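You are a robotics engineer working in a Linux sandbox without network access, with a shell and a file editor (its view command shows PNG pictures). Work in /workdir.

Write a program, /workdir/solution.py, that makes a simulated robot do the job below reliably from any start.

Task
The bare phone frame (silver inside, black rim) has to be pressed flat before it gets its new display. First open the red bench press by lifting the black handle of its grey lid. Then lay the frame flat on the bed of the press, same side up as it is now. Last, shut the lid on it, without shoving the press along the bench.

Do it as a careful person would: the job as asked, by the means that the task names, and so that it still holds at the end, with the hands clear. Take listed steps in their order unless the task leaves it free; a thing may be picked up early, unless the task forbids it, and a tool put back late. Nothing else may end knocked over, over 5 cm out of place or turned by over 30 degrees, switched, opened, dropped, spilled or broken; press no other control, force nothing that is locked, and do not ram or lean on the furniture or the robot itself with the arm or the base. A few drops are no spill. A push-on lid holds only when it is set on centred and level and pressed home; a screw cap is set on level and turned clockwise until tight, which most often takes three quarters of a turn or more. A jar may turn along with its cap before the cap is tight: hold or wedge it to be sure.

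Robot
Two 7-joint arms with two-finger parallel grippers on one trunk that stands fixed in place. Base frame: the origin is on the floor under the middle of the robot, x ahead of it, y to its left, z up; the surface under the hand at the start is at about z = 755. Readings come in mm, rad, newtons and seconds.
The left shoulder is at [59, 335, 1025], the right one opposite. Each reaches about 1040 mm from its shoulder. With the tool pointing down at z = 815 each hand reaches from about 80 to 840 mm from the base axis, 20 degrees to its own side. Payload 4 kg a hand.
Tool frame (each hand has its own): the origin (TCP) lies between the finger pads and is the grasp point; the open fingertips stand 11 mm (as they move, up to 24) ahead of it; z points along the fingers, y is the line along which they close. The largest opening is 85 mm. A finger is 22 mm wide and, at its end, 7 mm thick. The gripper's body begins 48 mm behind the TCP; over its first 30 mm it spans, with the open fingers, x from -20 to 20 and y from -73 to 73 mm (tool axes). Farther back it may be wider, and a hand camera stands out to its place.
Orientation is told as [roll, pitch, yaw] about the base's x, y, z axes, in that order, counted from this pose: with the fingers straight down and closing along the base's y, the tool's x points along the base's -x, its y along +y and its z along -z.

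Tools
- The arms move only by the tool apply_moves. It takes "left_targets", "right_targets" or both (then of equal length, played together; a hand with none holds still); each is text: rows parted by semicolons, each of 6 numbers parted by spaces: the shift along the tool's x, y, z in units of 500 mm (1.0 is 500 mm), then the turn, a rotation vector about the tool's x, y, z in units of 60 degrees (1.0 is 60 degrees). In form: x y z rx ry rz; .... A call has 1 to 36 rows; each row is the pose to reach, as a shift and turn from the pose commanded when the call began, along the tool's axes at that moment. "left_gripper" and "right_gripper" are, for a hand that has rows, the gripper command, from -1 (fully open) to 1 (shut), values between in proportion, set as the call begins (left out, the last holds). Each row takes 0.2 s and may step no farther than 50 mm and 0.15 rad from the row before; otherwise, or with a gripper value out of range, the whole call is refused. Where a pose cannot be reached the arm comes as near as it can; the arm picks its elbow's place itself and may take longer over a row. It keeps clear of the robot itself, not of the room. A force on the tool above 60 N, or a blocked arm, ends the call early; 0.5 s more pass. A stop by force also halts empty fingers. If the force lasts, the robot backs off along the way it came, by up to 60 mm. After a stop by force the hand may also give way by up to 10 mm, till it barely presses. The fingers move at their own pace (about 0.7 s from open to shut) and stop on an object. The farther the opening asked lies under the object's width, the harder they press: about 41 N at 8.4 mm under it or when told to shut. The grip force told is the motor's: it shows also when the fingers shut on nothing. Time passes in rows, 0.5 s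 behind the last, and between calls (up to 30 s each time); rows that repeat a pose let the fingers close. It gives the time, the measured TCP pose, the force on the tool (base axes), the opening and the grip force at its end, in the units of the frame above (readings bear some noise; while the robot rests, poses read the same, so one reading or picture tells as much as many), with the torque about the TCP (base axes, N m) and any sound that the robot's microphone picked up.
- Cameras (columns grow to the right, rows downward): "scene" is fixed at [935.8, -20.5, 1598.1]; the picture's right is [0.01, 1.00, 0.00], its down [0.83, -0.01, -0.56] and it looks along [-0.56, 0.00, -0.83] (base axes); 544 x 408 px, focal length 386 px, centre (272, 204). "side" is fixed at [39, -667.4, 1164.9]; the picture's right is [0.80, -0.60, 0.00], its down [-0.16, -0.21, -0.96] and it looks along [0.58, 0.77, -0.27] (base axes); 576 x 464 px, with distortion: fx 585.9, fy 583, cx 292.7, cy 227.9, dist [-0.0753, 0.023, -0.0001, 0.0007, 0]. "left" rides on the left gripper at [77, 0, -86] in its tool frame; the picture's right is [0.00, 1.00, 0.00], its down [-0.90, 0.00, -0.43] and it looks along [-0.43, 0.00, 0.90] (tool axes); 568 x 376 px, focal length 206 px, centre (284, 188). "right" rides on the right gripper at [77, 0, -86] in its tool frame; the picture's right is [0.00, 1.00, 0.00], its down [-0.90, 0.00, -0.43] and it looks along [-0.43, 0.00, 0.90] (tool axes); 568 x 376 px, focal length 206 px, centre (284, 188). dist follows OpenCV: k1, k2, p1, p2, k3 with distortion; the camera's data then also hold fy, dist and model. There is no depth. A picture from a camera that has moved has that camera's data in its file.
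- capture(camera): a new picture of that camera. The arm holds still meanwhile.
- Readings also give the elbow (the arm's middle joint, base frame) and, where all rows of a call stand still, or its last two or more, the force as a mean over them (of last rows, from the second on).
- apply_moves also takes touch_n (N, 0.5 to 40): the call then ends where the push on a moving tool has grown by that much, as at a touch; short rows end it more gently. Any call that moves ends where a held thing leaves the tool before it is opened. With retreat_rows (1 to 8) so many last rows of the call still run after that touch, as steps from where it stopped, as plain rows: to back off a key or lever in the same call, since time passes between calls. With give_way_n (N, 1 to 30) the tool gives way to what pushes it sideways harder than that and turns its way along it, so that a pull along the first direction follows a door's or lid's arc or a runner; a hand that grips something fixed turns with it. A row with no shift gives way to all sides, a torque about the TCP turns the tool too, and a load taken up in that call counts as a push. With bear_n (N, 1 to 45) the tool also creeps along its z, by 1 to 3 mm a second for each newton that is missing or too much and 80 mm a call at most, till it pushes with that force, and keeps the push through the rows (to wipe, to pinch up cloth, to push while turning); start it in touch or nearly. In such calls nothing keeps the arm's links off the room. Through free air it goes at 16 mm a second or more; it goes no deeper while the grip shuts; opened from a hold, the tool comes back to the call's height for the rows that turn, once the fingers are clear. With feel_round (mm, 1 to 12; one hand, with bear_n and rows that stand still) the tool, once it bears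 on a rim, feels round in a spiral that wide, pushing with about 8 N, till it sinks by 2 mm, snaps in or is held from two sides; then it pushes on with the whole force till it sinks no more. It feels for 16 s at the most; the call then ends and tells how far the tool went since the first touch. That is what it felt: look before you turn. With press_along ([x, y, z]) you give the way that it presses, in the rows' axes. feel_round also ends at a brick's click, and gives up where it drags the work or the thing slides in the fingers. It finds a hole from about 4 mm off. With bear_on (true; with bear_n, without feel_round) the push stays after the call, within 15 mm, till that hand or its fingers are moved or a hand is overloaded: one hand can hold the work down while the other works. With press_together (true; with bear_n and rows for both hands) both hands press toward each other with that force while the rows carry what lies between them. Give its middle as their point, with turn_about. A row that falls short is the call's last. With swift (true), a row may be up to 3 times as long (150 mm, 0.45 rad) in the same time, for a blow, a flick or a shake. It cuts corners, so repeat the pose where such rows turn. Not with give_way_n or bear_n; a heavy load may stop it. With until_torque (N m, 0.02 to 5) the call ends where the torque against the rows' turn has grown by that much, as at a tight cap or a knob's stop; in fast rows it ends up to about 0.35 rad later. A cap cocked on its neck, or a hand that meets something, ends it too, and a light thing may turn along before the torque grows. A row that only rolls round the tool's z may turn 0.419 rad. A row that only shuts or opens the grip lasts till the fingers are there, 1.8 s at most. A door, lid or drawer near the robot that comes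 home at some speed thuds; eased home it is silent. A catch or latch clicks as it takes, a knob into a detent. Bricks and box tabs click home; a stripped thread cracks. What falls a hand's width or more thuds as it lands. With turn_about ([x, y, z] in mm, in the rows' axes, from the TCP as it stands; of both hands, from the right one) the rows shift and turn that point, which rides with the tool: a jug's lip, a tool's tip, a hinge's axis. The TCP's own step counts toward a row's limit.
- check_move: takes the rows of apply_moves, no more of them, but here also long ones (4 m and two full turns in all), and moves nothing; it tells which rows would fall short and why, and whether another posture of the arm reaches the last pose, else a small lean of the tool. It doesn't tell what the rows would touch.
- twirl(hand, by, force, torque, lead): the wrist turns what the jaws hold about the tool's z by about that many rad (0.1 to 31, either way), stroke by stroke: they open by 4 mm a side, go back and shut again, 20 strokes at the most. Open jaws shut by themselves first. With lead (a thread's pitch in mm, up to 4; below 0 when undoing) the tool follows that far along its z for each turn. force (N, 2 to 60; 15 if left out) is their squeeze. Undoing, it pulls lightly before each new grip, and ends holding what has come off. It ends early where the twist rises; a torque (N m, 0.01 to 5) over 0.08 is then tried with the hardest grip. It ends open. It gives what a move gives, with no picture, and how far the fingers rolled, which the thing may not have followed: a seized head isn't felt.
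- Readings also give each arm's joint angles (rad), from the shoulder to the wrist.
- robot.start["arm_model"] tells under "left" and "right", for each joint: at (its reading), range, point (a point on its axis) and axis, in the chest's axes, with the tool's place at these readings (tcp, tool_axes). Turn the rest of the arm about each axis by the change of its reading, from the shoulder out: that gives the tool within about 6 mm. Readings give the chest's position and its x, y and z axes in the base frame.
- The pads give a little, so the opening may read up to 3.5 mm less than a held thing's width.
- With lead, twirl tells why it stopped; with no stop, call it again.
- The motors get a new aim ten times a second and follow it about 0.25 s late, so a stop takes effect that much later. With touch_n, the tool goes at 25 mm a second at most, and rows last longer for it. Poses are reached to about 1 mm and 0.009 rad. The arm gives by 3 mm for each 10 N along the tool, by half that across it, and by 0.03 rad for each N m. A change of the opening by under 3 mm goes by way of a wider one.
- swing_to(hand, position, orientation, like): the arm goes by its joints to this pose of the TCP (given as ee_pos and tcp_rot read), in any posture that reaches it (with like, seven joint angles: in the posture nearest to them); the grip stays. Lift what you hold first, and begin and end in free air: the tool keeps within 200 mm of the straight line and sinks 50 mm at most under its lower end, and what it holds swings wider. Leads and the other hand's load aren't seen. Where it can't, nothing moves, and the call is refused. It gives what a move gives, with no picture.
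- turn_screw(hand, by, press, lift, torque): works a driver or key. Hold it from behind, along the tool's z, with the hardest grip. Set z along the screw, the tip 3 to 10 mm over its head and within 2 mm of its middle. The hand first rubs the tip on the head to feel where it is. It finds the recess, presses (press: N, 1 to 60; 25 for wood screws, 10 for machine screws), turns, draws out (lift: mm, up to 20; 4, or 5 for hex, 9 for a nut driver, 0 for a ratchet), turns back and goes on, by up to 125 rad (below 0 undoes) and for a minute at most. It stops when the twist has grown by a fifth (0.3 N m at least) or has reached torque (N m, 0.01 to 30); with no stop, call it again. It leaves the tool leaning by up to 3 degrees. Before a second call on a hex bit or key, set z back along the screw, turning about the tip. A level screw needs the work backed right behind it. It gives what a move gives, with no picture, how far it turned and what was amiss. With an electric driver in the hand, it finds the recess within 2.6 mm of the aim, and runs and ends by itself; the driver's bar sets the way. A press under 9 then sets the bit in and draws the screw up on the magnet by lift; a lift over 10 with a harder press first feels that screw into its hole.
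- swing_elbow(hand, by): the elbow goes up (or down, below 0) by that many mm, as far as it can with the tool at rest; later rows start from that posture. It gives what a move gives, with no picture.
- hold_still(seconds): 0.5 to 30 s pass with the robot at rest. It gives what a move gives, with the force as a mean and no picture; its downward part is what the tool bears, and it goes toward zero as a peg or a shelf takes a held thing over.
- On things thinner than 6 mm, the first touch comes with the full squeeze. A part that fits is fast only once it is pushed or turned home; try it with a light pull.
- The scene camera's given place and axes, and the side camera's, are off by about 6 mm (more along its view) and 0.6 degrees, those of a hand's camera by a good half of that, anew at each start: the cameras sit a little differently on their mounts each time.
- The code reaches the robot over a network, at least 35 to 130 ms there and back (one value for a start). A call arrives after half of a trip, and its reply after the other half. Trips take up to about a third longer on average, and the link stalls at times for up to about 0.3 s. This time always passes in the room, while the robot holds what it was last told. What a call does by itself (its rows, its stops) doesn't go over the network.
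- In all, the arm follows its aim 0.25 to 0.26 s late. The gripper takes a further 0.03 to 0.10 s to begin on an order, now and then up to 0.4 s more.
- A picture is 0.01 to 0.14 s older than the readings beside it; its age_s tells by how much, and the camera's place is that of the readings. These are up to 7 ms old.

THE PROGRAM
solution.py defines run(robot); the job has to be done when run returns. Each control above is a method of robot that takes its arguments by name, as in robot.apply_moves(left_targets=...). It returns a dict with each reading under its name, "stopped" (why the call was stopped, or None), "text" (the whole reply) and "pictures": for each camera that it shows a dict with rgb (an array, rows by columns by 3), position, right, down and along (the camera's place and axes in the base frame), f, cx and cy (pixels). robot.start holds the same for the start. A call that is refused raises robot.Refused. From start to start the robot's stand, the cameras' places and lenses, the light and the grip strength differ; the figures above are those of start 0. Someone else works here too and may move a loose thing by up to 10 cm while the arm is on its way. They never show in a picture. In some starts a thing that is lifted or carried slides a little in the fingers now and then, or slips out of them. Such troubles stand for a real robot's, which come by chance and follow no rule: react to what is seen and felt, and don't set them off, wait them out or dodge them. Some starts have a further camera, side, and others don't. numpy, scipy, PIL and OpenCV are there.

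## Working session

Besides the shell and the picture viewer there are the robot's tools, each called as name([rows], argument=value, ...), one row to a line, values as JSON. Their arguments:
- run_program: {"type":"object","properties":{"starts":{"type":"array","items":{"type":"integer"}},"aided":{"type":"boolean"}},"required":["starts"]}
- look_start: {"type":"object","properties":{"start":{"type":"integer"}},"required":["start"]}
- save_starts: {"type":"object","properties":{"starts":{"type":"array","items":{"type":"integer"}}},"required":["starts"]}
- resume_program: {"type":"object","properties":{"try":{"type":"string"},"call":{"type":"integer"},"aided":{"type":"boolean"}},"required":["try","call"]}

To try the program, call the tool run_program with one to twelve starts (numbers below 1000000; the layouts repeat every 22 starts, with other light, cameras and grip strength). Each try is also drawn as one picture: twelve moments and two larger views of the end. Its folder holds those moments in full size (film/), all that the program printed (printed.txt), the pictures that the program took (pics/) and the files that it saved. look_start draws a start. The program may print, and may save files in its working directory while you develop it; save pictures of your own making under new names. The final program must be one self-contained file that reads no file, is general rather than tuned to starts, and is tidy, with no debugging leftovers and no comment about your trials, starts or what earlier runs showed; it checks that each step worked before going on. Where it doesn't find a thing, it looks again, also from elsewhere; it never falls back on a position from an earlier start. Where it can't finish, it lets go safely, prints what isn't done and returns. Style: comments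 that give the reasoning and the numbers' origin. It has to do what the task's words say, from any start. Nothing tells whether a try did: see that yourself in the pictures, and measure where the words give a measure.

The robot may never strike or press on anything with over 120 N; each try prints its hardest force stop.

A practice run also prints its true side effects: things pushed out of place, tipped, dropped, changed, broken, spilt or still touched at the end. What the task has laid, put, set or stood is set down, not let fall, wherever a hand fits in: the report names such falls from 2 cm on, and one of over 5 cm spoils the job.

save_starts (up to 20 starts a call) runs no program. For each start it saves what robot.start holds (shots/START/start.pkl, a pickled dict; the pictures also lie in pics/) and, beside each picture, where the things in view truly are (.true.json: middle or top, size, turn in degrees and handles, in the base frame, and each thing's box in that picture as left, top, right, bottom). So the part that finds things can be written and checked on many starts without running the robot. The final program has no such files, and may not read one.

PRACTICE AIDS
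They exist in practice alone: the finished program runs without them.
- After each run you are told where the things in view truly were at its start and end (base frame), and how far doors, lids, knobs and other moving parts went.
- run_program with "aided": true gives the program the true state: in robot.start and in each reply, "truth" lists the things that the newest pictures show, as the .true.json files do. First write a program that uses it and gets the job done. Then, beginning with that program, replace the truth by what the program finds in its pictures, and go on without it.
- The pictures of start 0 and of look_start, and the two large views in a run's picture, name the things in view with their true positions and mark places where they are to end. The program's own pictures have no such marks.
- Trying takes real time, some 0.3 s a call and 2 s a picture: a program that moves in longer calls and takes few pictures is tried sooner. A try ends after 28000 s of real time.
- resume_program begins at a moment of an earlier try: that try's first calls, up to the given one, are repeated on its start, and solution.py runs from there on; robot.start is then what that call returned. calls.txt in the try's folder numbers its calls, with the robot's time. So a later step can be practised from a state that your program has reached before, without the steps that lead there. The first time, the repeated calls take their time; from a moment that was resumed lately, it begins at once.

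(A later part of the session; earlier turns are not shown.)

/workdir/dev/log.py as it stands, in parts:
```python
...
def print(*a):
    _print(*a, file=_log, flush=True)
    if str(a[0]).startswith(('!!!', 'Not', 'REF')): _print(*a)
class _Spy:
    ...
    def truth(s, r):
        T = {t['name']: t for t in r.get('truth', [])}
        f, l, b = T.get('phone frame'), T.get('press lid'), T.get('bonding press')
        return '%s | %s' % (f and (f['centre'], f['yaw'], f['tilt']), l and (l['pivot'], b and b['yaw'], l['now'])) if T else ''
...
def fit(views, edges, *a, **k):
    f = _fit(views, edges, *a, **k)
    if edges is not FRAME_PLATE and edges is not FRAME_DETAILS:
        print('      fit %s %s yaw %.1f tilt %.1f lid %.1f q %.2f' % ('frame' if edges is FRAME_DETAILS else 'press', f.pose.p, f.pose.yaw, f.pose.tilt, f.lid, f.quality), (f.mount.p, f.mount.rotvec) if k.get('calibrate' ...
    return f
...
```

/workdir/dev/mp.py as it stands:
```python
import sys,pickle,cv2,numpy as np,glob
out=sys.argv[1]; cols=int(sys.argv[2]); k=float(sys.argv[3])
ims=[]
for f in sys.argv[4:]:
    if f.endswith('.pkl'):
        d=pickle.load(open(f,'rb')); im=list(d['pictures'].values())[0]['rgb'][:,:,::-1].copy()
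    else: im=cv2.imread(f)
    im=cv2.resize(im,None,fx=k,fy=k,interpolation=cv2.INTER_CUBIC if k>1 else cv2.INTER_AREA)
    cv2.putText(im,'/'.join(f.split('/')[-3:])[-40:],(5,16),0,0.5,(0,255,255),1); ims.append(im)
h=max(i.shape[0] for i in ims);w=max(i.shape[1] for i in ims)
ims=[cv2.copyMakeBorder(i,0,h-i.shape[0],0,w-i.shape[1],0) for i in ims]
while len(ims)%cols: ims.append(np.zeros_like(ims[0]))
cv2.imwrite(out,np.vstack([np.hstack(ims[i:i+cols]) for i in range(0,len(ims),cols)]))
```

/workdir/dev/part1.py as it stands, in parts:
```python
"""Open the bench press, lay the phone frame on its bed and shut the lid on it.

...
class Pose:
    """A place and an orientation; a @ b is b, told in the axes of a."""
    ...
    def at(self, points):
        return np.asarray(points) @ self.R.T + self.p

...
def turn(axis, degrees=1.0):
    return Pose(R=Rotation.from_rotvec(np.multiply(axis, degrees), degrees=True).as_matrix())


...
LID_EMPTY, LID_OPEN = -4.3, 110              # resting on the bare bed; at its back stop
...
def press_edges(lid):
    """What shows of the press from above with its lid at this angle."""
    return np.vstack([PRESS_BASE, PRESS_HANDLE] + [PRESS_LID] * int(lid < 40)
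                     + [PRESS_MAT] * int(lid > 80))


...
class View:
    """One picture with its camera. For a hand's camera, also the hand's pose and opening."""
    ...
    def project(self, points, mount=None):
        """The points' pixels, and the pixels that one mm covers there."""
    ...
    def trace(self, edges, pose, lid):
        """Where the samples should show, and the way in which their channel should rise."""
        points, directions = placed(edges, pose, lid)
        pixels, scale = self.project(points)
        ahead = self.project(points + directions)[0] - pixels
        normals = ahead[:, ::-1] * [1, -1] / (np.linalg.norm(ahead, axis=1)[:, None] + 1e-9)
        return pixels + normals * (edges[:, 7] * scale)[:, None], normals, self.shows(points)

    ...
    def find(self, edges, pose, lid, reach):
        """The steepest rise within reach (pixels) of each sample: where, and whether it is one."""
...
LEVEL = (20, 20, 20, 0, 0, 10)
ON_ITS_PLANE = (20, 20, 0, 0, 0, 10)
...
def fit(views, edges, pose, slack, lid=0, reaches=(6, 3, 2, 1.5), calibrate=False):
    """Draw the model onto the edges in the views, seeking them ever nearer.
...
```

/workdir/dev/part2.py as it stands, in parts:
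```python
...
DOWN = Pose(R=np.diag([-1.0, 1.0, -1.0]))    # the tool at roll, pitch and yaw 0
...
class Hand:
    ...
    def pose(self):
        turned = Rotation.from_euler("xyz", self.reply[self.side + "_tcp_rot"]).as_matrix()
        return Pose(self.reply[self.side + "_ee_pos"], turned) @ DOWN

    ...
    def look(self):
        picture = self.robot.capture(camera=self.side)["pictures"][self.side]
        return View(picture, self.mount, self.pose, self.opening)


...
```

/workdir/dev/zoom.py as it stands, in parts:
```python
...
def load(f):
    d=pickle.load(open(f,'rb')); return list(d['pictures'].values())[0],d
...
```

View /workdir/m1.png

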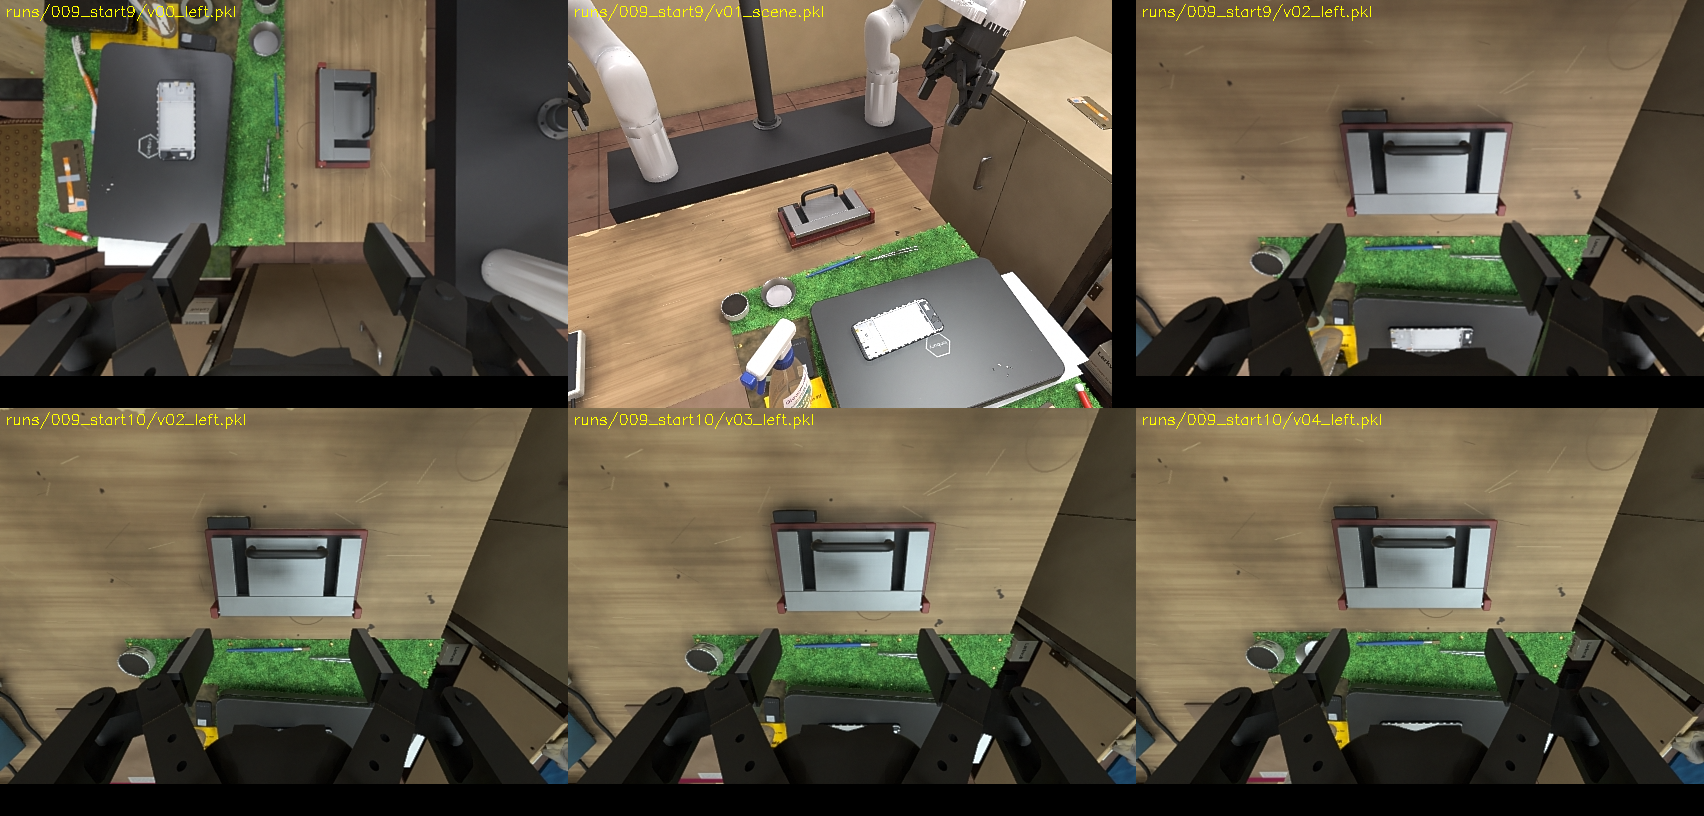

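```bash
cd /workdir; cat > dev/off.py <<'E'
import sys,pickle,glob,time,re
exec(open('/workdir/dev/part1.py').read()+open('/workdir/dev/part2.py').read())
np.set_printoptions(suppress=True,precision=1,linewidth=200)
def V(f,mount=None):
    d=pickle.load(open(f,'rb')); (cam,p),=d['pictures'].items(); r=d['reading']
    if cam=='left':
        T=Pose(r['left_ee_pos'],Rotation.from_euler('xyz',r['left_tcp_rot']).as_matrix())@DOWN
        v=View(p,mount or Pose(*d['mount']),T,r['left_width'])
    else: v=View(p)
    v.rgb=p['rgb']; v.truth={t['name']:t for t in d['truth']}; v.who=d['who']; v.f=f
    l=v.truth.get('press lid'); v.press=l and Pose(l['pivot']); v.lid=l and l['now']
    t=v.truth.get('phone frame'); v.frame=t and Pose(np.add(t['centre'],(0,0,3)))@turn(Z,t['yaw']); v.ftilt=t and t['tilt']
    return v
def draw(v,edges,pose,lid=0,k=2):
    im=cv2.resize(v.rgb[:,:,::-1],None,fx=k,fy=k,interpolation=cv2.INTER_CUBIC).copy()
    px,n,seen=v.trace(edges,pose,lid); sp,_,found,_=v.find(edges,pose,lid,1.5)
    for p,s,f,q in zip(px,seen,found,sp):
        cv2.circle(im,tuple(int(x) for x in (p+.5)*k),1+k//3,((0,255,0) if np.hypot(*(p-q))<.8 else (0,255,255)) if f else (0,0,255) if s else (255,0,0),-1)
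    return im
def sh(f): return '%s yaw %.1f tilt %.1f lid %.1f q %.2f'%(f.pose.p,f.pose.yaw,f.pose.tilt,f.lid,f.quality)
E
cat > dev/t1.py <<'E'
exec(open('dev/off.py').read())
ims=[]
for f in ['runs/009_start9/v02_left.pkl','runs/009_start9/v06_left.pkl','runs/009_start10/v02_left.pkl','runs/009_start8/v02_left.pkl']:
    v=V(f); E=press_edges(-4)
    for sl in (ON_ITS_PLANE,LEVEL):
        r=fit([v],E,v.press,sl,LID_EMPTY,reaches=(8,5,3,2,1.5)); print(f,sh(r))
    c=v.project(r.pose.at([-50,0,0]))[0].astype(int)*4
    ims.append(draw(v,E,r.pose,r.lid,4)[c[1]-380:c[1]+380,c[0]-450:c[0]+450])
cv2.imwrite('m1.png',np.vstack([np.hstack(ims[:2]),np.hstack(ims[2:])]))
E
python dev/t1.py; grep -h "array" runs/00[789]_start*/log.txt runs/00[78]_start*/printed.txt 2>/dev/null | cut -c1-200
```

```text
runs/009_start9/v02_left.pkl [463.4  13.7 792. ] yaw 0.2 tilt 0.0 lid -3.5 q 0.41
runs/009_start9/v02_left.pkl [462.3  11.4 799.4] yaw 0.2 tilt 0.0 lid -4.5 q 0.84
runs/009_start9/v06_left.pkl [466.9   5.5 792. ] yaw -0.0 tilt 0.0 lid 2.1 q 0.40
runs/009_start9/v06_left.pkl [465.5   5.7 799.8] yaw 0.1 tilt 0.0 lid -4.7 q 0.77
runs/009_start10/v02_left.pkl [418.9 -43.5 792. ] yaw -0.0 tilt 0.0 lid -5.0 q 0.50
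runs/009_start10/v02_left.pkl [419.8 -42.1 786.7] yaw 0.1 tilt 0.0 lid -4.3 q 0.95
runs/009_start8/v02_left.pkl [416.5  11.3 792. ] yaw 0.2 tilt 0.0 lid -4.1 q 0.87
runs/009_start8/v02_left.pkl [416.4  11.3 792.7] yaw 0.1 tilt 0.0 lid -4.2 q 0.88
      fit press [417.3 -39.8 792. ] yaw 0.0 tilt 0.0 lid -4.3 q 0.81 (array([ 1. ,  0.1, -6.3]), array([-0. ,  0.2,  0.2]))
      fit press [466.4   8.5 792.1] yaw -0.8 tilt 0.0 lid -4.4 q 0.78 (array([-0.1, -2.5, -0.1]), array([-0.4, -0.3,  1. ]))
      fit press [467.9  10.2 792.4] yaw 0.1 tilt 0.0 lid -4.6 q 0.80 (array([-2.1,  4.1,  0.7]), array([0. , 0.1, 0.5]))
      fit press [416.9 -40.5 791.8] yaw 0.1 tilt 0.0 lid -4.3 q 0.83 (array([-2.5,  0.9,  0.9]), array([-0.4, -0.1,  0.3]))
      fit press [418.4  10.4 791.4] yaw 0.6 tilt 0.0 lid -4.3 q 0.83 (array([-2. ,  1.4,  2.2]), array([ 0.1,  0.2, -0.5]))
      fit press [417.5 -39.5 792.5] yaw 0.4 tilt 0.0 lid -4.3 q 0.83 (array([-1.6,  2.3,  2. ]), array([-0.2,  0. , -0.5]))
      fit press [416.7  12.  792.1] yaw 1.2 tilt 0.0 lid -4.4 q 0.81 (array([0.4, 0.9, 3.2]), array([ 0.1,  0.2, -1.3]))
      fit press [466.8  10.  791.8] yaw 0.5 tilt 0.0 lid -4.3 q 0.81 (array([-1.3, -1.5,  0.2]), array([-0.2,  0.1, -0.4]))
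      fit press [417.3 -39.1 791.5] yaw -0.0 tilt 0.0 lid -4.3 q 0.82 (array([-0.3,  0.5, -4.4]), array([-0.3,  0.2, -0.1]))
      fit press [417.9  11.  792.6] yaw 0.5 tilt 0.0 lid -4.7 q 0.81 (array([ 2.2,  0.7, -2.1]), array([-0.2,  0. , -0.6]))
      fit press [467.8  10.3 792.1] yaw 0.3 tilt 0.0 lid -4.5 q 0.82 (array([-1.6,  3.6,  0.9]), array([-0. ,  0. ,  0.2]))
      fit press [416.9 -40.3 791.8] yaw 0.1 tilt 0.0 lid -4.4 q 0.83 (array([-2.4,  0.2,  0.7]), array([-0.6, -0.2,  0.4]))
```

View /workdir/m1.png

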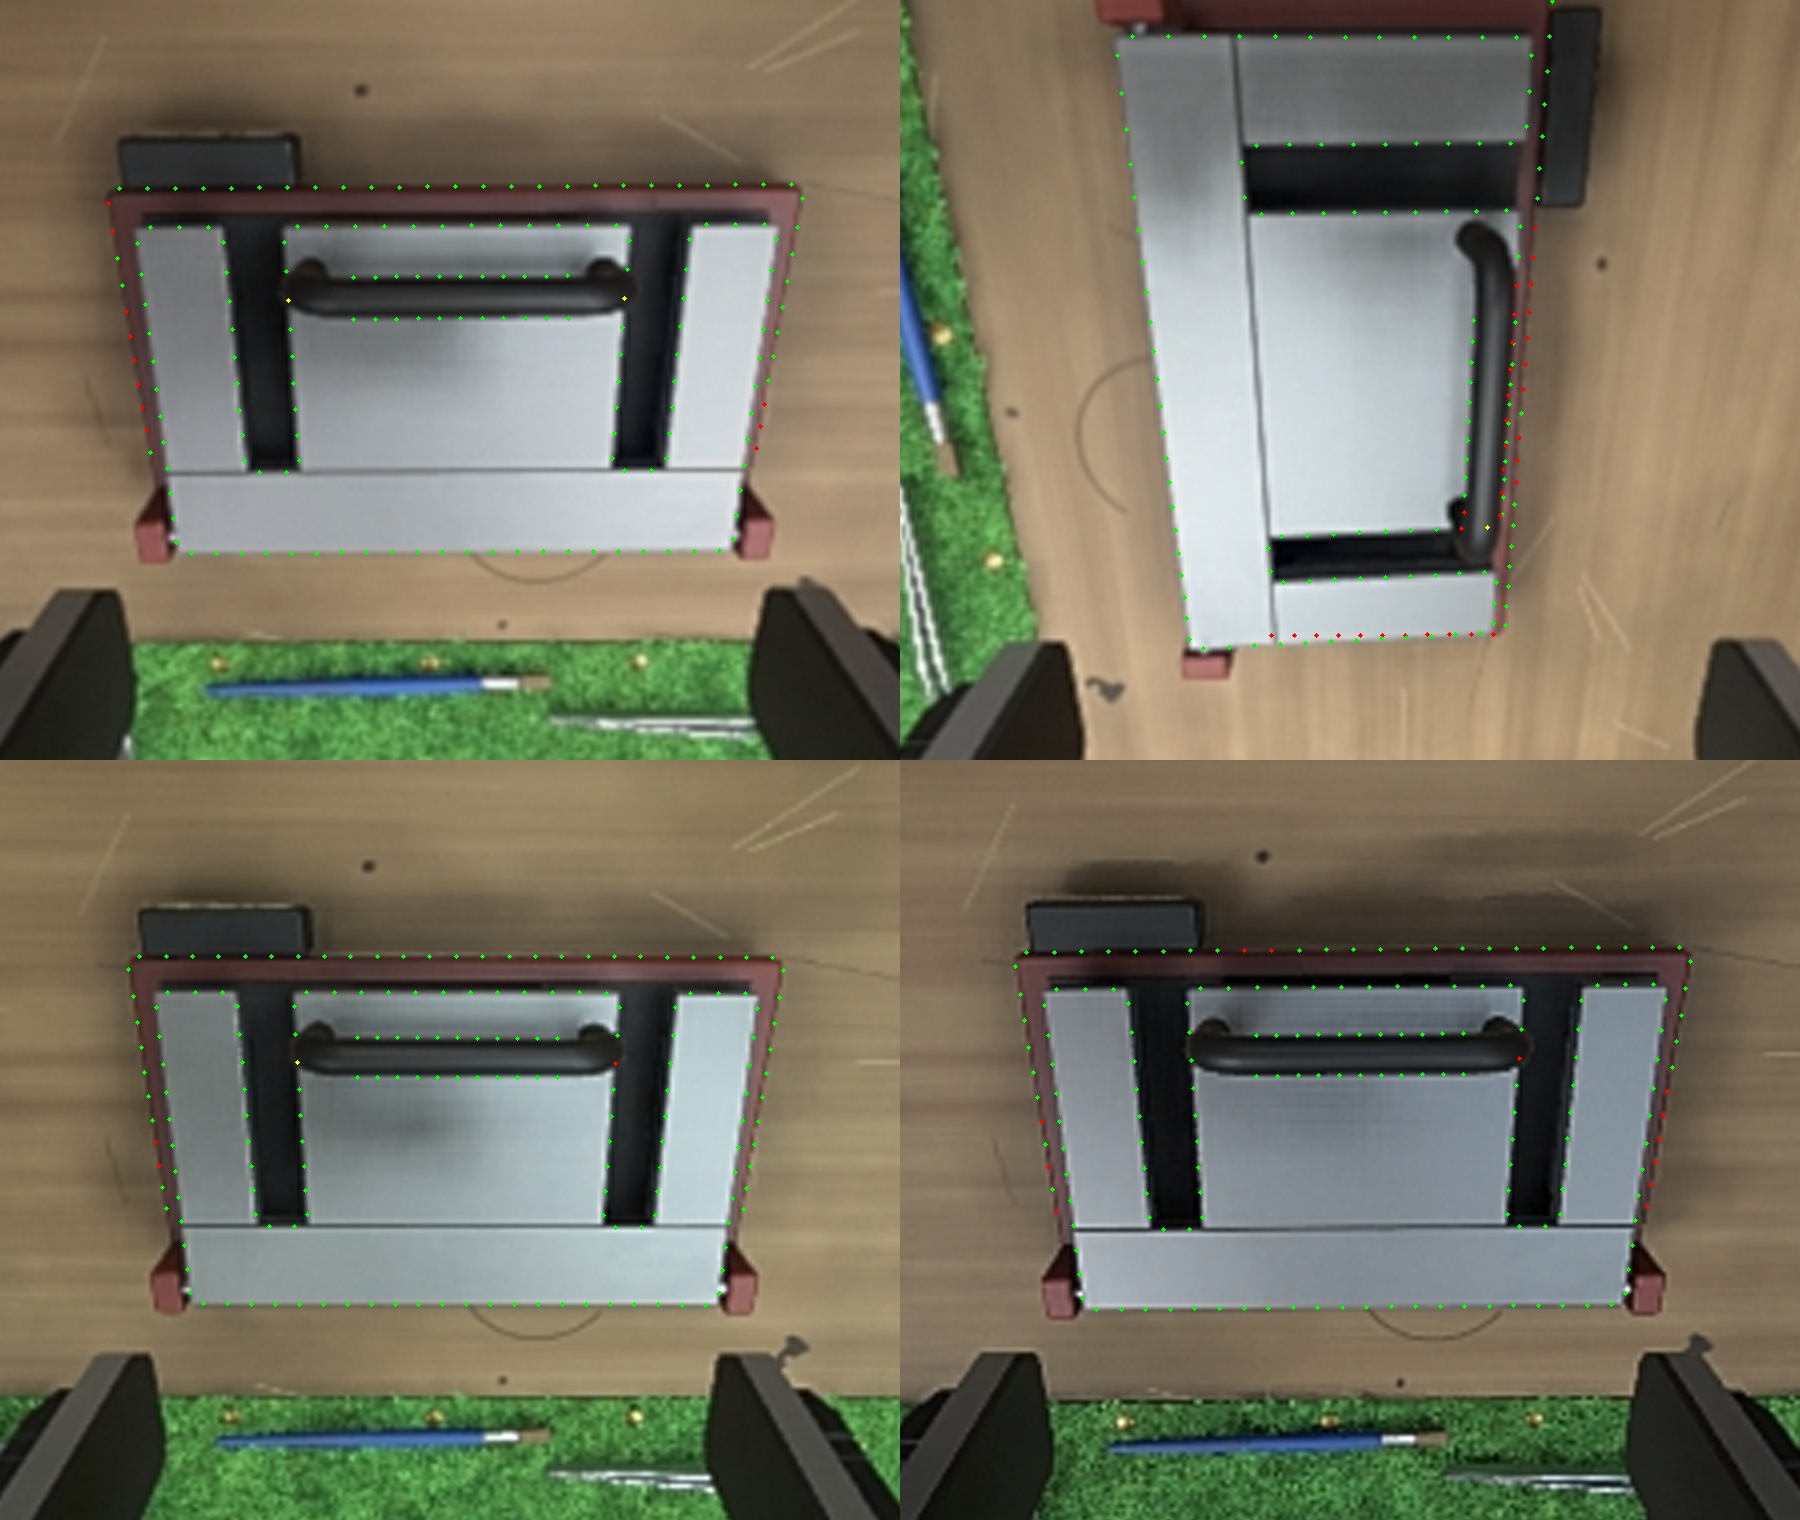

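```bash
cd /workdir; sed -n '/grip<pick_up/,$p' runs/009_start7/log.txt | cut -c1-250 | head -75
```

```text
  74.2 grip<pick_up<lay_frame                       n4  [694.2 -29.1 812.7] rot[ 1. 35. 91.] F[0. 0. 0.] w70.4 g38 q[ 0.1  1.2 -0.5  0.9 -0.1  0.9  1.4]  
  75.3 move<carry<bring_to_bed<lay_frame            n2  [693.8 -28.9 821.5] rot[ 1. 35. 91.] F[ 0.  1. -0.] w70.4 g38 q[ 0.1  1.2 -0.5  0.9 -0.1  1.   1.4]  
   pic v12 left look<carry<bring_to_bed<lay_frame TRUE ([694.0, -29.0, 804.0], 90.0, 0) | ([417.0, -40.0, 792.0], None, 110.0)
      fit frame [693.6 -30.2 805.9] yaw 89.8 tilt 0.7 q 1.00
  79.2 move<carry<bring_to_bed<lay_frame            n25 [ 580.8 -179.   824.2] rot[ 0. 35. 91.] F[-1. -1.  0.] w0.0 g12 q[ 0.3  1.1 -0.5  1.1 -0.1  0.7  1.1] STOP:row 12 (left hand): the held thing left the tool; the commanded pose is now the 
!!! TROUBLE the frame slipped out or met something
  80.0 move<let_go                                  n1  [ 582.4 -176.2  837.5] rot[ 0. 35. 91.] F[ 0. -1. -1.] w0.0 g29 q[ 0.3  1.  -0.5  1.1 -0.1  0.7  1.1]  
  81.6 move<travel<look_from<find_frame<lay_frame   n5  [ 580.3 -117.9  938.5] rot[-0. 35. 90.] F[0. 0. 0.] w85.1 g0 q[ 0.2  0.9 -0.5  1.2 -0.2  0.8  1.1]  
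  83.9 move<approach<travel<look_from<find_frame<la n4  [ 581.2 -117.3  897.1] rot[-0. 35. 90.] F[ 0. -0. -0.] w85.1 g0 q[ 0.2  0.9 -0.5  1.2 -0.2  0.8  1.2]  
   pic v13 left look<look_from<find_frame<lay_frame TRUE ([578.0, -167.0, 783.0], 106.0, 36) | ([417.0, -40.0, 792.0], -90.0, 110.0)
      fit frame [ 581.9 -176.8  804.7] yaw 94.0 tilt 13.9 q 0.23
      sweep 1 frame [ 640.7 -216.3  760.8] 0
      fit frame [ 618.2 -210.3  784.4] yaw -175.3 tilt 24.6 q 0.34
  89.4 move<travel<look_from<guesses<find_frame<lay n10 [ 542.4  180.1 1088.5] rot[ 0. 25. 90.] F[0. 0. 0.] w85.1 g0 q[-0.3  0.5 -0.6  1.3 -0.2  1.4  1.4]  
   pic v14 left look<look_from<guesses<find_frame<lay_frame TRUE ([578.0, -167.0, 783.0], 106.0, 36) | ([417.0, -40.0, 792.0], -90.0, 110.0)
   pic v15 scene guesses<find_frame<lay_frame TRUE ([578.0, -167.0, 783.0], 106.0, 36) | ([417.0, -40.0, 792.0], -90.0, 110.0)
      sweep 2 frame [792.  240.  760.8] -5
  93.8 move<travel<look_from<find_frame<lay_frame   n9  [748.3 295.2 935.9] rot[ 0. 35. 90.] F[ 0. -0. -0.] w85.1 g0 q[-0.3  1.2 -0.5  0.3 -0.1  1.7  1.6]  
  97.9 move<approach<travel<look_from<find_frame<la n9  [762.8 296.7 851.1] rot[ 0. 35. 90.] F[ 1. -0. -0.] w85.1 g0 q[-0.3  1.3 -0.5  0.4 -0.1  1.6  1.7]  
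   pic v16 left look<look_from<find_frame<lay_frame TRUE ([578.0, -167.0, 783.0], 106.0, 36) | ([417.0, -40.0, 792.0], None, 110.0)
      fit frame [793.4 225.7 749.7] yaw -1.2 tilt 6.7 q 0.09
      sweep 1 frame [804.  228.  760.8] 175
      fit frame [801.6 227.  757.3] yaw 178.8 tilt 11.1 q 0.13
      sweep 1 frame [ 720.  -252.   798.8] 40
 105.1 move<travel<look_from<find_frame<lay_frame   n15 [ 683.4 -169.9  936.9] rot[ 0. 35. 90.] F[ 0. -0.  1.] w85.1 g0 q[ 0.4  1.2 -0.4  0.4 -0.1  1.3  1.1]  
 107.7 move<approach<travel<look_from<find_frame<la n5  [ 689.8 -171.6  888.7] rot[ 0. 35. 90.] F[-1. -0.  1.] w85.1 g0 q[ 0.4  1.2 -0.4  0.4 -0.1  1.2  1.1]  
   pic v17 left look<look_from<find_frame<lay_frame TRUE ([578.0, -167.0, 783.0], 106.0, 36) | ([417.0, -40.0, 792.0], None, 110.0)
      fit frame [ 703.5 -265.9  788.7] yaw -130.6 tilt 37.0 q 0.18
      sweep 1 frame [ 676.  -128.   798.8] 0
      fit frame [679.5 -87.8 244. ] yaw -5.4 tilt 0.1 q 0.00
      sweep 1 frame [ 740.  -280.   760.8] 90
 112.9 move<travel<look_from<find_frame<lay_frame   n3  [ 674.8 -181.6  937.7] rot[-0. 35. 90.] F[ 0. -0.  1.] w85.1 g0 q[ 0.4  1.2 -0.4  0.4 -0.1  1.3  1.1]  
 117.1 move<approach<travel<look_from<find_frame<la n9  [ 688.3 -187.8  850.9] rot[ 0. 35. 90.] F[-0.  1.  0.] w85.1 g0 q[ 0.4  1.3 -0.4  0.4 -0.1  1.1  1.1]  
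   pic v18 left look<look_from<find_frame<lay_frame TRUE ([578.0, -167.0, 783.0], 106.0, 36) | ([417.0, -40.0, 792.0], None, 110.0)
      fit frame [ 743.2 -269.9  736.3] yaw 91.4 tilt 11.9 q 0.20
      sweep 1 frame [ 792.  -156.   798.8] -5
      fit frame [ 789.1 -164.7  785.1] yaw -2.7 tilt 44.2 q 0.37
 124.0 move<travel<look_from<find_frame<lay_frame   n15 [399.2 160.7 938. ] rot[-0. 35. 90.] F[ 0. -0. -0.] w85.1 g0 q[-0.7  0.5 -0.9  2.1 -0.4  0.7  1.8]  
 126.6 move<approach<travel<look_from<find_frame<la n5  [398.5 163.4 888.7] rot[-0. 35. 90.] F[ 0. -0. -0.] w85.1 g0 q[-0.6  0.6 -0.8  2.1 -0.4  0.6  1.8]  
   pic v19 left look<look_from<find_frame<lay_frame TRUE ([578.0, -167.0, 783.0], 106.0, 36) | ([417.0, -40.0, 792.0], -90.0, 110.0)
      fit frame [393.6 110.6 809. ] yaw 2.0 tilt 9.4 q 0.20
      sweep 1 frame [356.  148.  798.8] 90
      fit frame [360.5 134.2 802.3] yaw -89.7 tilt 6.7 q 0.11
 131.4 move<travel<look_from<find_frame<lay_frame   n8  [400.  -35.6 935.1] rot[ 0. 35. 90.] F[ 1. -1.  0.] w85.1 g0 q[-0.   0.5 -0.7  1.9 -0.4  0.5  1.3]  
 132.7 move<approach<travel<look_from<find_frame<la n2  [400.3 -36.9 919.6] rot[ 0. 35. 90.] F[ 2. -0.  0.] w85.1 g0 q[-0.   0.6 -0.7  1.9 -0.4  0.4  1.3]  
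   pic v20 left look<look_from<find_frame<lay_frame TRUE ([578.0, -167.0, 783.0], 106.0, 36) | ([417.0, -40.0, 792.0], -90.0, 110.0)
      fit frame [397.6 -91.4 799.6] yaw 0.6 tilt 10.8 q 0.09
      sweep 1 frame [444.  -32.  798.8] -90
      fit frame [419.5 -13.6 914.1] yaw 89.9 tilt 68.9 q 0.13
 137.4 move<travel<look_from<find_frame<lay_frame   n6  [600.3 -37.8 936. ] rot[ 0. 35. 90.] F[ 0.  1. -1.] w85.1 g0 q[ 0.1  0.8 -0.5  1.2 -0.2  0.9  1.3]  
 139.9 move<approach<travel<look_from<find_frame<la n5  [600.7 -37.8 890.6] rot[-0. 35. 90.] F[-0. -0.  0.] w85.1 g0 q[ 0.1  0.9 -0.5  1.3 -0.2  0.8  1.3]  
   pic v21 left look<look_from<find_frame<lay_frame TRUE ([578.0, -167.0, 783.0], 106.0, 36) | ([417.0, -40.0, 792.0], -90.0, 110.0)
      fit frame [ 597.8 -100.   796.8] yaw 4.3 tilt 5.8 q 0.14
      sweep 1 frame [548.   -4.  760.8] -95
      fit frame [549.8  -6.4 768. ] yaw -93.6 tilt 9.2 q 0.57
 147.0 move<approach<pick_up<lay_frame              n10 [539.5  -5.5 828.6] rot[-11.  34.  80.] F[-0. -0. -0.] w80.0 g0 q[-0.1  0.9 -0.7  1.7 -0.2  0.3  1.5]  
   pic v22 left look<pick_up<lay_frame TRUE ([578.0, -167.0, 783.0], 106.0, 36) | ([417.0, -40.0, 792.0], -90.0, 110.0)
      fit frame [551.3   9.1 783.1] yaw 85.1 tilt 26.0 q 0.50
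      sweep 1 frame [465.8  97.6 768. ] -95
      fit frame [465.8  97.6 768. ] yaw -95.0 tilt 0.0 q 0.00
 150.9 move<travel<look_from<find_frame<lay_frame   n5  [549.8  56.2 935.7] rot[ 0. 35. 90.] F[ 0. -1. -1.] w85.2 g0 q[-0.2  0.7 -0.6  1.6 -0.3  0.8  1.4]  
 155.4 move<approach<travel<look_from<find_frame<la n8  [549.5  56.5 858.7] rot[-0. 35. 90.] F[-0.  1. -0.] w85.2 g0 q[-0.2  0.8 -0.6  1.6 -0.2  0.6  1.5]  
   pic v23 left look<look_from<find_frame<lay_frame TRUE ([578.0, -167.0, 783.0], 106.0, 36) | ([417.0, -40.0, 792.0], -90.0, 110.0)
      fit frame [547.7   1.9 775. ] yaw -97.6 tilt 28.7 q 0.52
      sweep 1 frame [553.8  73.6 760.8] -95
      fit frame [556.6  90.4 772.8] yaw 87.3 tilt 13.4 q 0.55
 160.6 move<approach<pick_up<lay_frame              n5  [568.2  80.4 832.4] rot[12. 27. 95.] F[0. 0. 0.] w80.4 g0 q[-0.1  0.9 -0.5  1.3 -0.1  1.   1.4]  
   pic v24 left look<pick_up<lay_frame TRUE ([578.0, -167.0, 783.0], 106.0, 36) | ([417.0, -40.0, 792.0], -90.0, 110.0)
      fit frame [554.2  87.5 761.8] yaw 85.0 tilt 6.2 q 0.47
      sweep 1 frame [644.6 210.4 772.8] -90
      fit frame [644.6 210.4 772.8] yaw -90.0 tilt 0.0 q 0.00
 164.6 move<travel<look_from<find_frame<lay_frame   n5  [556.9 152.  936.5] rot[-0. 35. 90.] F[-0. -0.  0.] w85.0 g0 q[-0.4  0.7 -0.6  1.6 -0.3  0.9  1.6]  
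 168.9 move<approach<travel<look_from<find_frame<la n8  [556.4 156.3 863.3] rot[ 0. 35. 90.] F[-0.  1. -1.] w85.0 g0 q[-0.4  0.8 -0.6  1.6 -0.3  0.8  1.7]  
   pic v25 left look<look_from<find_frame<lay_frame TRUE ([578.0, -167.0, 783.0], 106.0, 36) | ([417.0, -40.0, 792.0], -90.0, 110.0)
      fit frame [555.8  72.5 759.8] yaw -93.3 tilt 16.7 q 0.44
```

```bash
cd /workdir; sed -n '/grip<pick_up/,$p' runs/009_start6/log.txt | grep -v "approach\|travel" | cut -c1-200 | head -48; python dev/mp.py m1.png 3 1 runs/009_start7/v1[3-8]_*.pkl
```

```text
  71.0 grip<pick_up<lay_frame                       n4  [745.   21.  812.3] rot[ 1. 35. 90.] F[ 0. -0. -0.] w70.2 g41 q[ 0.1  1.3 -0.5  0.6 -0.2  1.2  1.4]  
  72.0 move<carry<bring_to_bed<lay_frame            n2  [744.7  21.1 822.2] rot[ 1. 35. 90.] F[ 0. -1. -0.] w70.2 g40 q[ 0.1  1.3 -0.5  0.6 -0.2  1.2  1.4]  
   pic v12 left look<carry<bring_to_bed<lay_frame TRUE ([745.0, 20.0, 805.0], 90.0, 0) | ([467.0, 10.0, 792.0], None, 110.0)
      fit frame [745.2  20.2 807.4] yaw 90.1 tilt 0.2 q 1.00
  75.0 move<carry<bring_to_bed<lay_frame            n25 [677.7 -67.4 821.1] rot[ 1. 35. 90.] F[-0. -1.  1.] w1.6 g34 q[ 0.2  1.2 -0.5  0.9 -0.2  0.9  1.3] STOP:row 9 (left hand): the held thing left t
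!!! TROUBLE the frame slipped out or met something
  75.8 move<let_go                                  n1  [678. -66. 835.] rot[ 1. 35. 90.] F[ 0. -0. -1.] w2.3 g0 q[ 0.2  1.1 -0.5  0.9 -0.2  0.9  1.3]  
   pic v13 left look<look_from<find_frame<lay_frame TRUE ([714.0, -18.0, 795.0], 90.0, 0) | ([467.0, 10.0, 792.0], None, 110.0)
      fit frame [673.1 -93.  791.3] yaw -95.0 tilt 17.4 q 0.18
      sweep 1 frame [714.2 -20.4 799.4] 90
      fit frame [713.8 -18.3 799. ] yaw 89.6 tilt 1.8 q 1.00
   pic v14 left look<pick_up<lay_frame TRUE ([714.0, -18.0, 795.0], 90.0, 0) | ([467.0, 10.0, 792.0], None, 110.0)
      fit frame [714.2 -18.5 799.2] yaw 89.8 tilt 0.3 q 1.00
   pic v15 left look<pick_up<lay_frame TRUE ([714.0, -18.0, 795.0], 90.0, 0) | ([467.0, 10.0, 792.0], None, 110.0)
      fit frame [714.4 -18.6 798.5] yaw 89.8 tilt 0.2 q 1.00
  91.5 move<pick_up<lay_frame                       n8  [715.2 -19.  808.7] rot[-0. 35. 90.] F[ 1. -0.  2.] w80.0 g0 q[ 0.1  1.2 -0.5  0.8 -0.1  1.   1.4] STOP:row 8 (left hand): the force on the tool
  92.2 move<pick_up<lay_frame                       n1  [713.7 -17.9 813.1] rot[-0. 35. 89.] F[ 0. -0.  1.] w80.0 g0 q[ 0.1  1.2 -0.5  0.8 -0.2  1.   1.4]  
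  94.0 grip<pick_up<lay_frame                       n4  [714.2 -18.3 812.9] rot[-0. 35. 89.] F[-0. -1.  0.] w70.3 g41 q[ 0.1  1.2 -0.5  0.8 -0.2  1.   1.4]  
  95.0 move<carry<bring_to_bed<lay_frame            n2  [714.1 -18.2 821.2] rot[-0. 35. 89.] F[-0. -0.  0.] w70.3 g40 q[ 0.1  1.2 -0.5  0.8 -0.2  1.   1.4]  
   pic v16 left look<carry<bring_to_bed<lay_frame TRUE ([714.0, -19.0, 803.0], 90.0, 0) | ([467.0, 10.0, 792.0], None, 110.0)
      fit frame [715.1 -18.8 806. ] yaw 89.8 tilt 0.3 q 1.00
 101.2 move<carry<bring_to_bed<lay_frame            n22 [ 389.7 -194.9  823.7] rot[-1. 35. 90.] F[-1.  0. -1.] w70.3 g40 q[ 0.5  0.8 -0.5  1.7 -0.2  0.2  1. ]  
   pic v17 left look<carry<bring_to_bed<lay_frame TRUE ([390.0, -196.0, 805.0], 90.0, 1) | ([467.0, 10.0, 792.0], -90.0, 110.0)
      fit frame [ 390.6 -195.8  808. ] yaw 90.3 tilt 0.2 q 0.96
 105.1 move<carry<bring_to_bed<lay_frame            n14 [389.5 -30.6 810.3] rot[-1. 35. 90.] F[ 2.  1. -1.] w0.1 g19 q[-0.   0.8 -0.8  2.1 -0.1  0.1  1.2] STOP:row 13 (left hand): the held thing left 
!!! TROUBLE the frame slipped out or met something
 105.9 move<let_go                                  n1  [388.9 -31.5 825.5] rot[-1. 35. 89.] F[-0. -1.  0.] w0.1 g33 q[-0.   0.8 -0.8  2.1 -0.1  0.1  1.2]  
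   pic v18 left look<look_from<find_frame<lay_frame TRUE ([379.0, -45.0, 777.0], 90.0, 2) | ([467.0, 10.0, 792.0], -90.0, 110.0)
      fit frame [381.7 -27.4 797. ] yaw 92.4 tilt 13.3 q 0.39
      sweep 1 frame [378.3 -43.4 780.4] 90
      fit frame [379.8 -44.8 781.8] yaw 89.7 tilt 1.8 q 0.98
   pic v19 left look<pick_up<lay_frame TRUE ([379.0, -45.0, 777.0], 90.0, 2) | ([467.0, 10.0, 792.0], -90.0, 110.0)
      fit frame [379.6 -45.5 781.5] yaw 89.8 tilt 1.6 q 1.00
   pic v20 left look<pick_up<lay_frame TRUE ([379.0, -45.0, 777.0], 90.0, 2) | ([467.0, 10.0, 792.0], -90.0, 110.0)
      fit frame [379.5 -45.4 780.5] yaw 89.8 tilt 1.8 q 1.00
 123.7 move<pick_up<lay_frame                       n9  [380.  -47.4 790.2] rot[-2. 35. 88.] F[-1. -1.  0.] w79.9 g0 q[ 0.1  0.9 -0.7  2.1 -0.1 -0.   1.1] STOP:row 9 (left hand): the force on the tool
 124.5 move<pick_up<lay_frame                       n1  [379.1 -44.8 793.8] rot[-2. 35. 88.] F[0. 0. 1.] w79.9 g0 q[ 0.1  0.9 -0.7  2.1 -0.1 -0.   1.1]  
 126.3 grip<pick_up<lay_frame                       n4  [379.4 -44.5 794.2] rot[-2. 34. 89.] F[-1.  1.  0.] w70.4 g41 q[ 0.1  0.8 -0.7  2.1 -0.1 -0.   1.1]  
 127.3 move<carry<bring_to_bed<lay_frame            n2  [378.2 -44.1 803.7] rot[-2. 34. 89.] F[1. 0. 0.] w70.4 g41 q[ 0.1  0.8 -0.7  2.1 -0.1  0.   1.1]  
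   pic v21 left look<carry<bring_to_bed<lay_frame TRUE ([379.0, -45.0, 787.0], 90.0, 2) | ([467.0, 10.0, 792.0], -90.0, 110.0)
      fit frame [379.9 -45.3 789.7] yaw 90.1 tilt 1.7 q 0.96
 129.1 move<carry<bring_to_bed<lay_frame            n2  [389.3 -42.7 821.4] rot[ 0. 35. 90.] F[ 1.  0. -1.] w70.4 g40 q[ 0.   0.8 -0.8  2.  -0.1  0.1  1.1]  
   pic v22 left look<carry<bring_to_bed<lay_frame TRUE ([389.0, -44.0, 805.0], 90.0, 1) | ([467.0, 10.0, 792.0], -90.0, 110.0)
      fit frame [389.7 -43.9 807.6] yaw 90.1 tilt 0.2 q 0.96
 131.3 move<carry<bring_to_bed<lay_frame            n4  [388.8  11.  805.8] rot[ 0. 35. 90.] F[ 0.  1. -1.] w70.4 g40 q[-0.1  0.8 -0.8  2.1  0.   0.1  1.2]  
   pic v23 left look<carry<bring_to_bed<lay_frame TRUE ([389.0, 10.0, 789.0], 90.0, 1) | ([467.0, 10.0, 792.0], -90.0, 110.0)
      fit frame [389.9   9.6 791.9] yaw 90.2 tilt 0.1 q 0.96
 134.1 move<let_go<bring_to_bed<lay_frame           n9  [388.5   9.6 794.8] rot[ 0. 34. 90.] F[-0. -0.  0.] w70.4 g40 q[-0.1  0.9 -0.8  2.1  0.   0.1  1.2] STOP:row 3 (left hand): the force on the too
```

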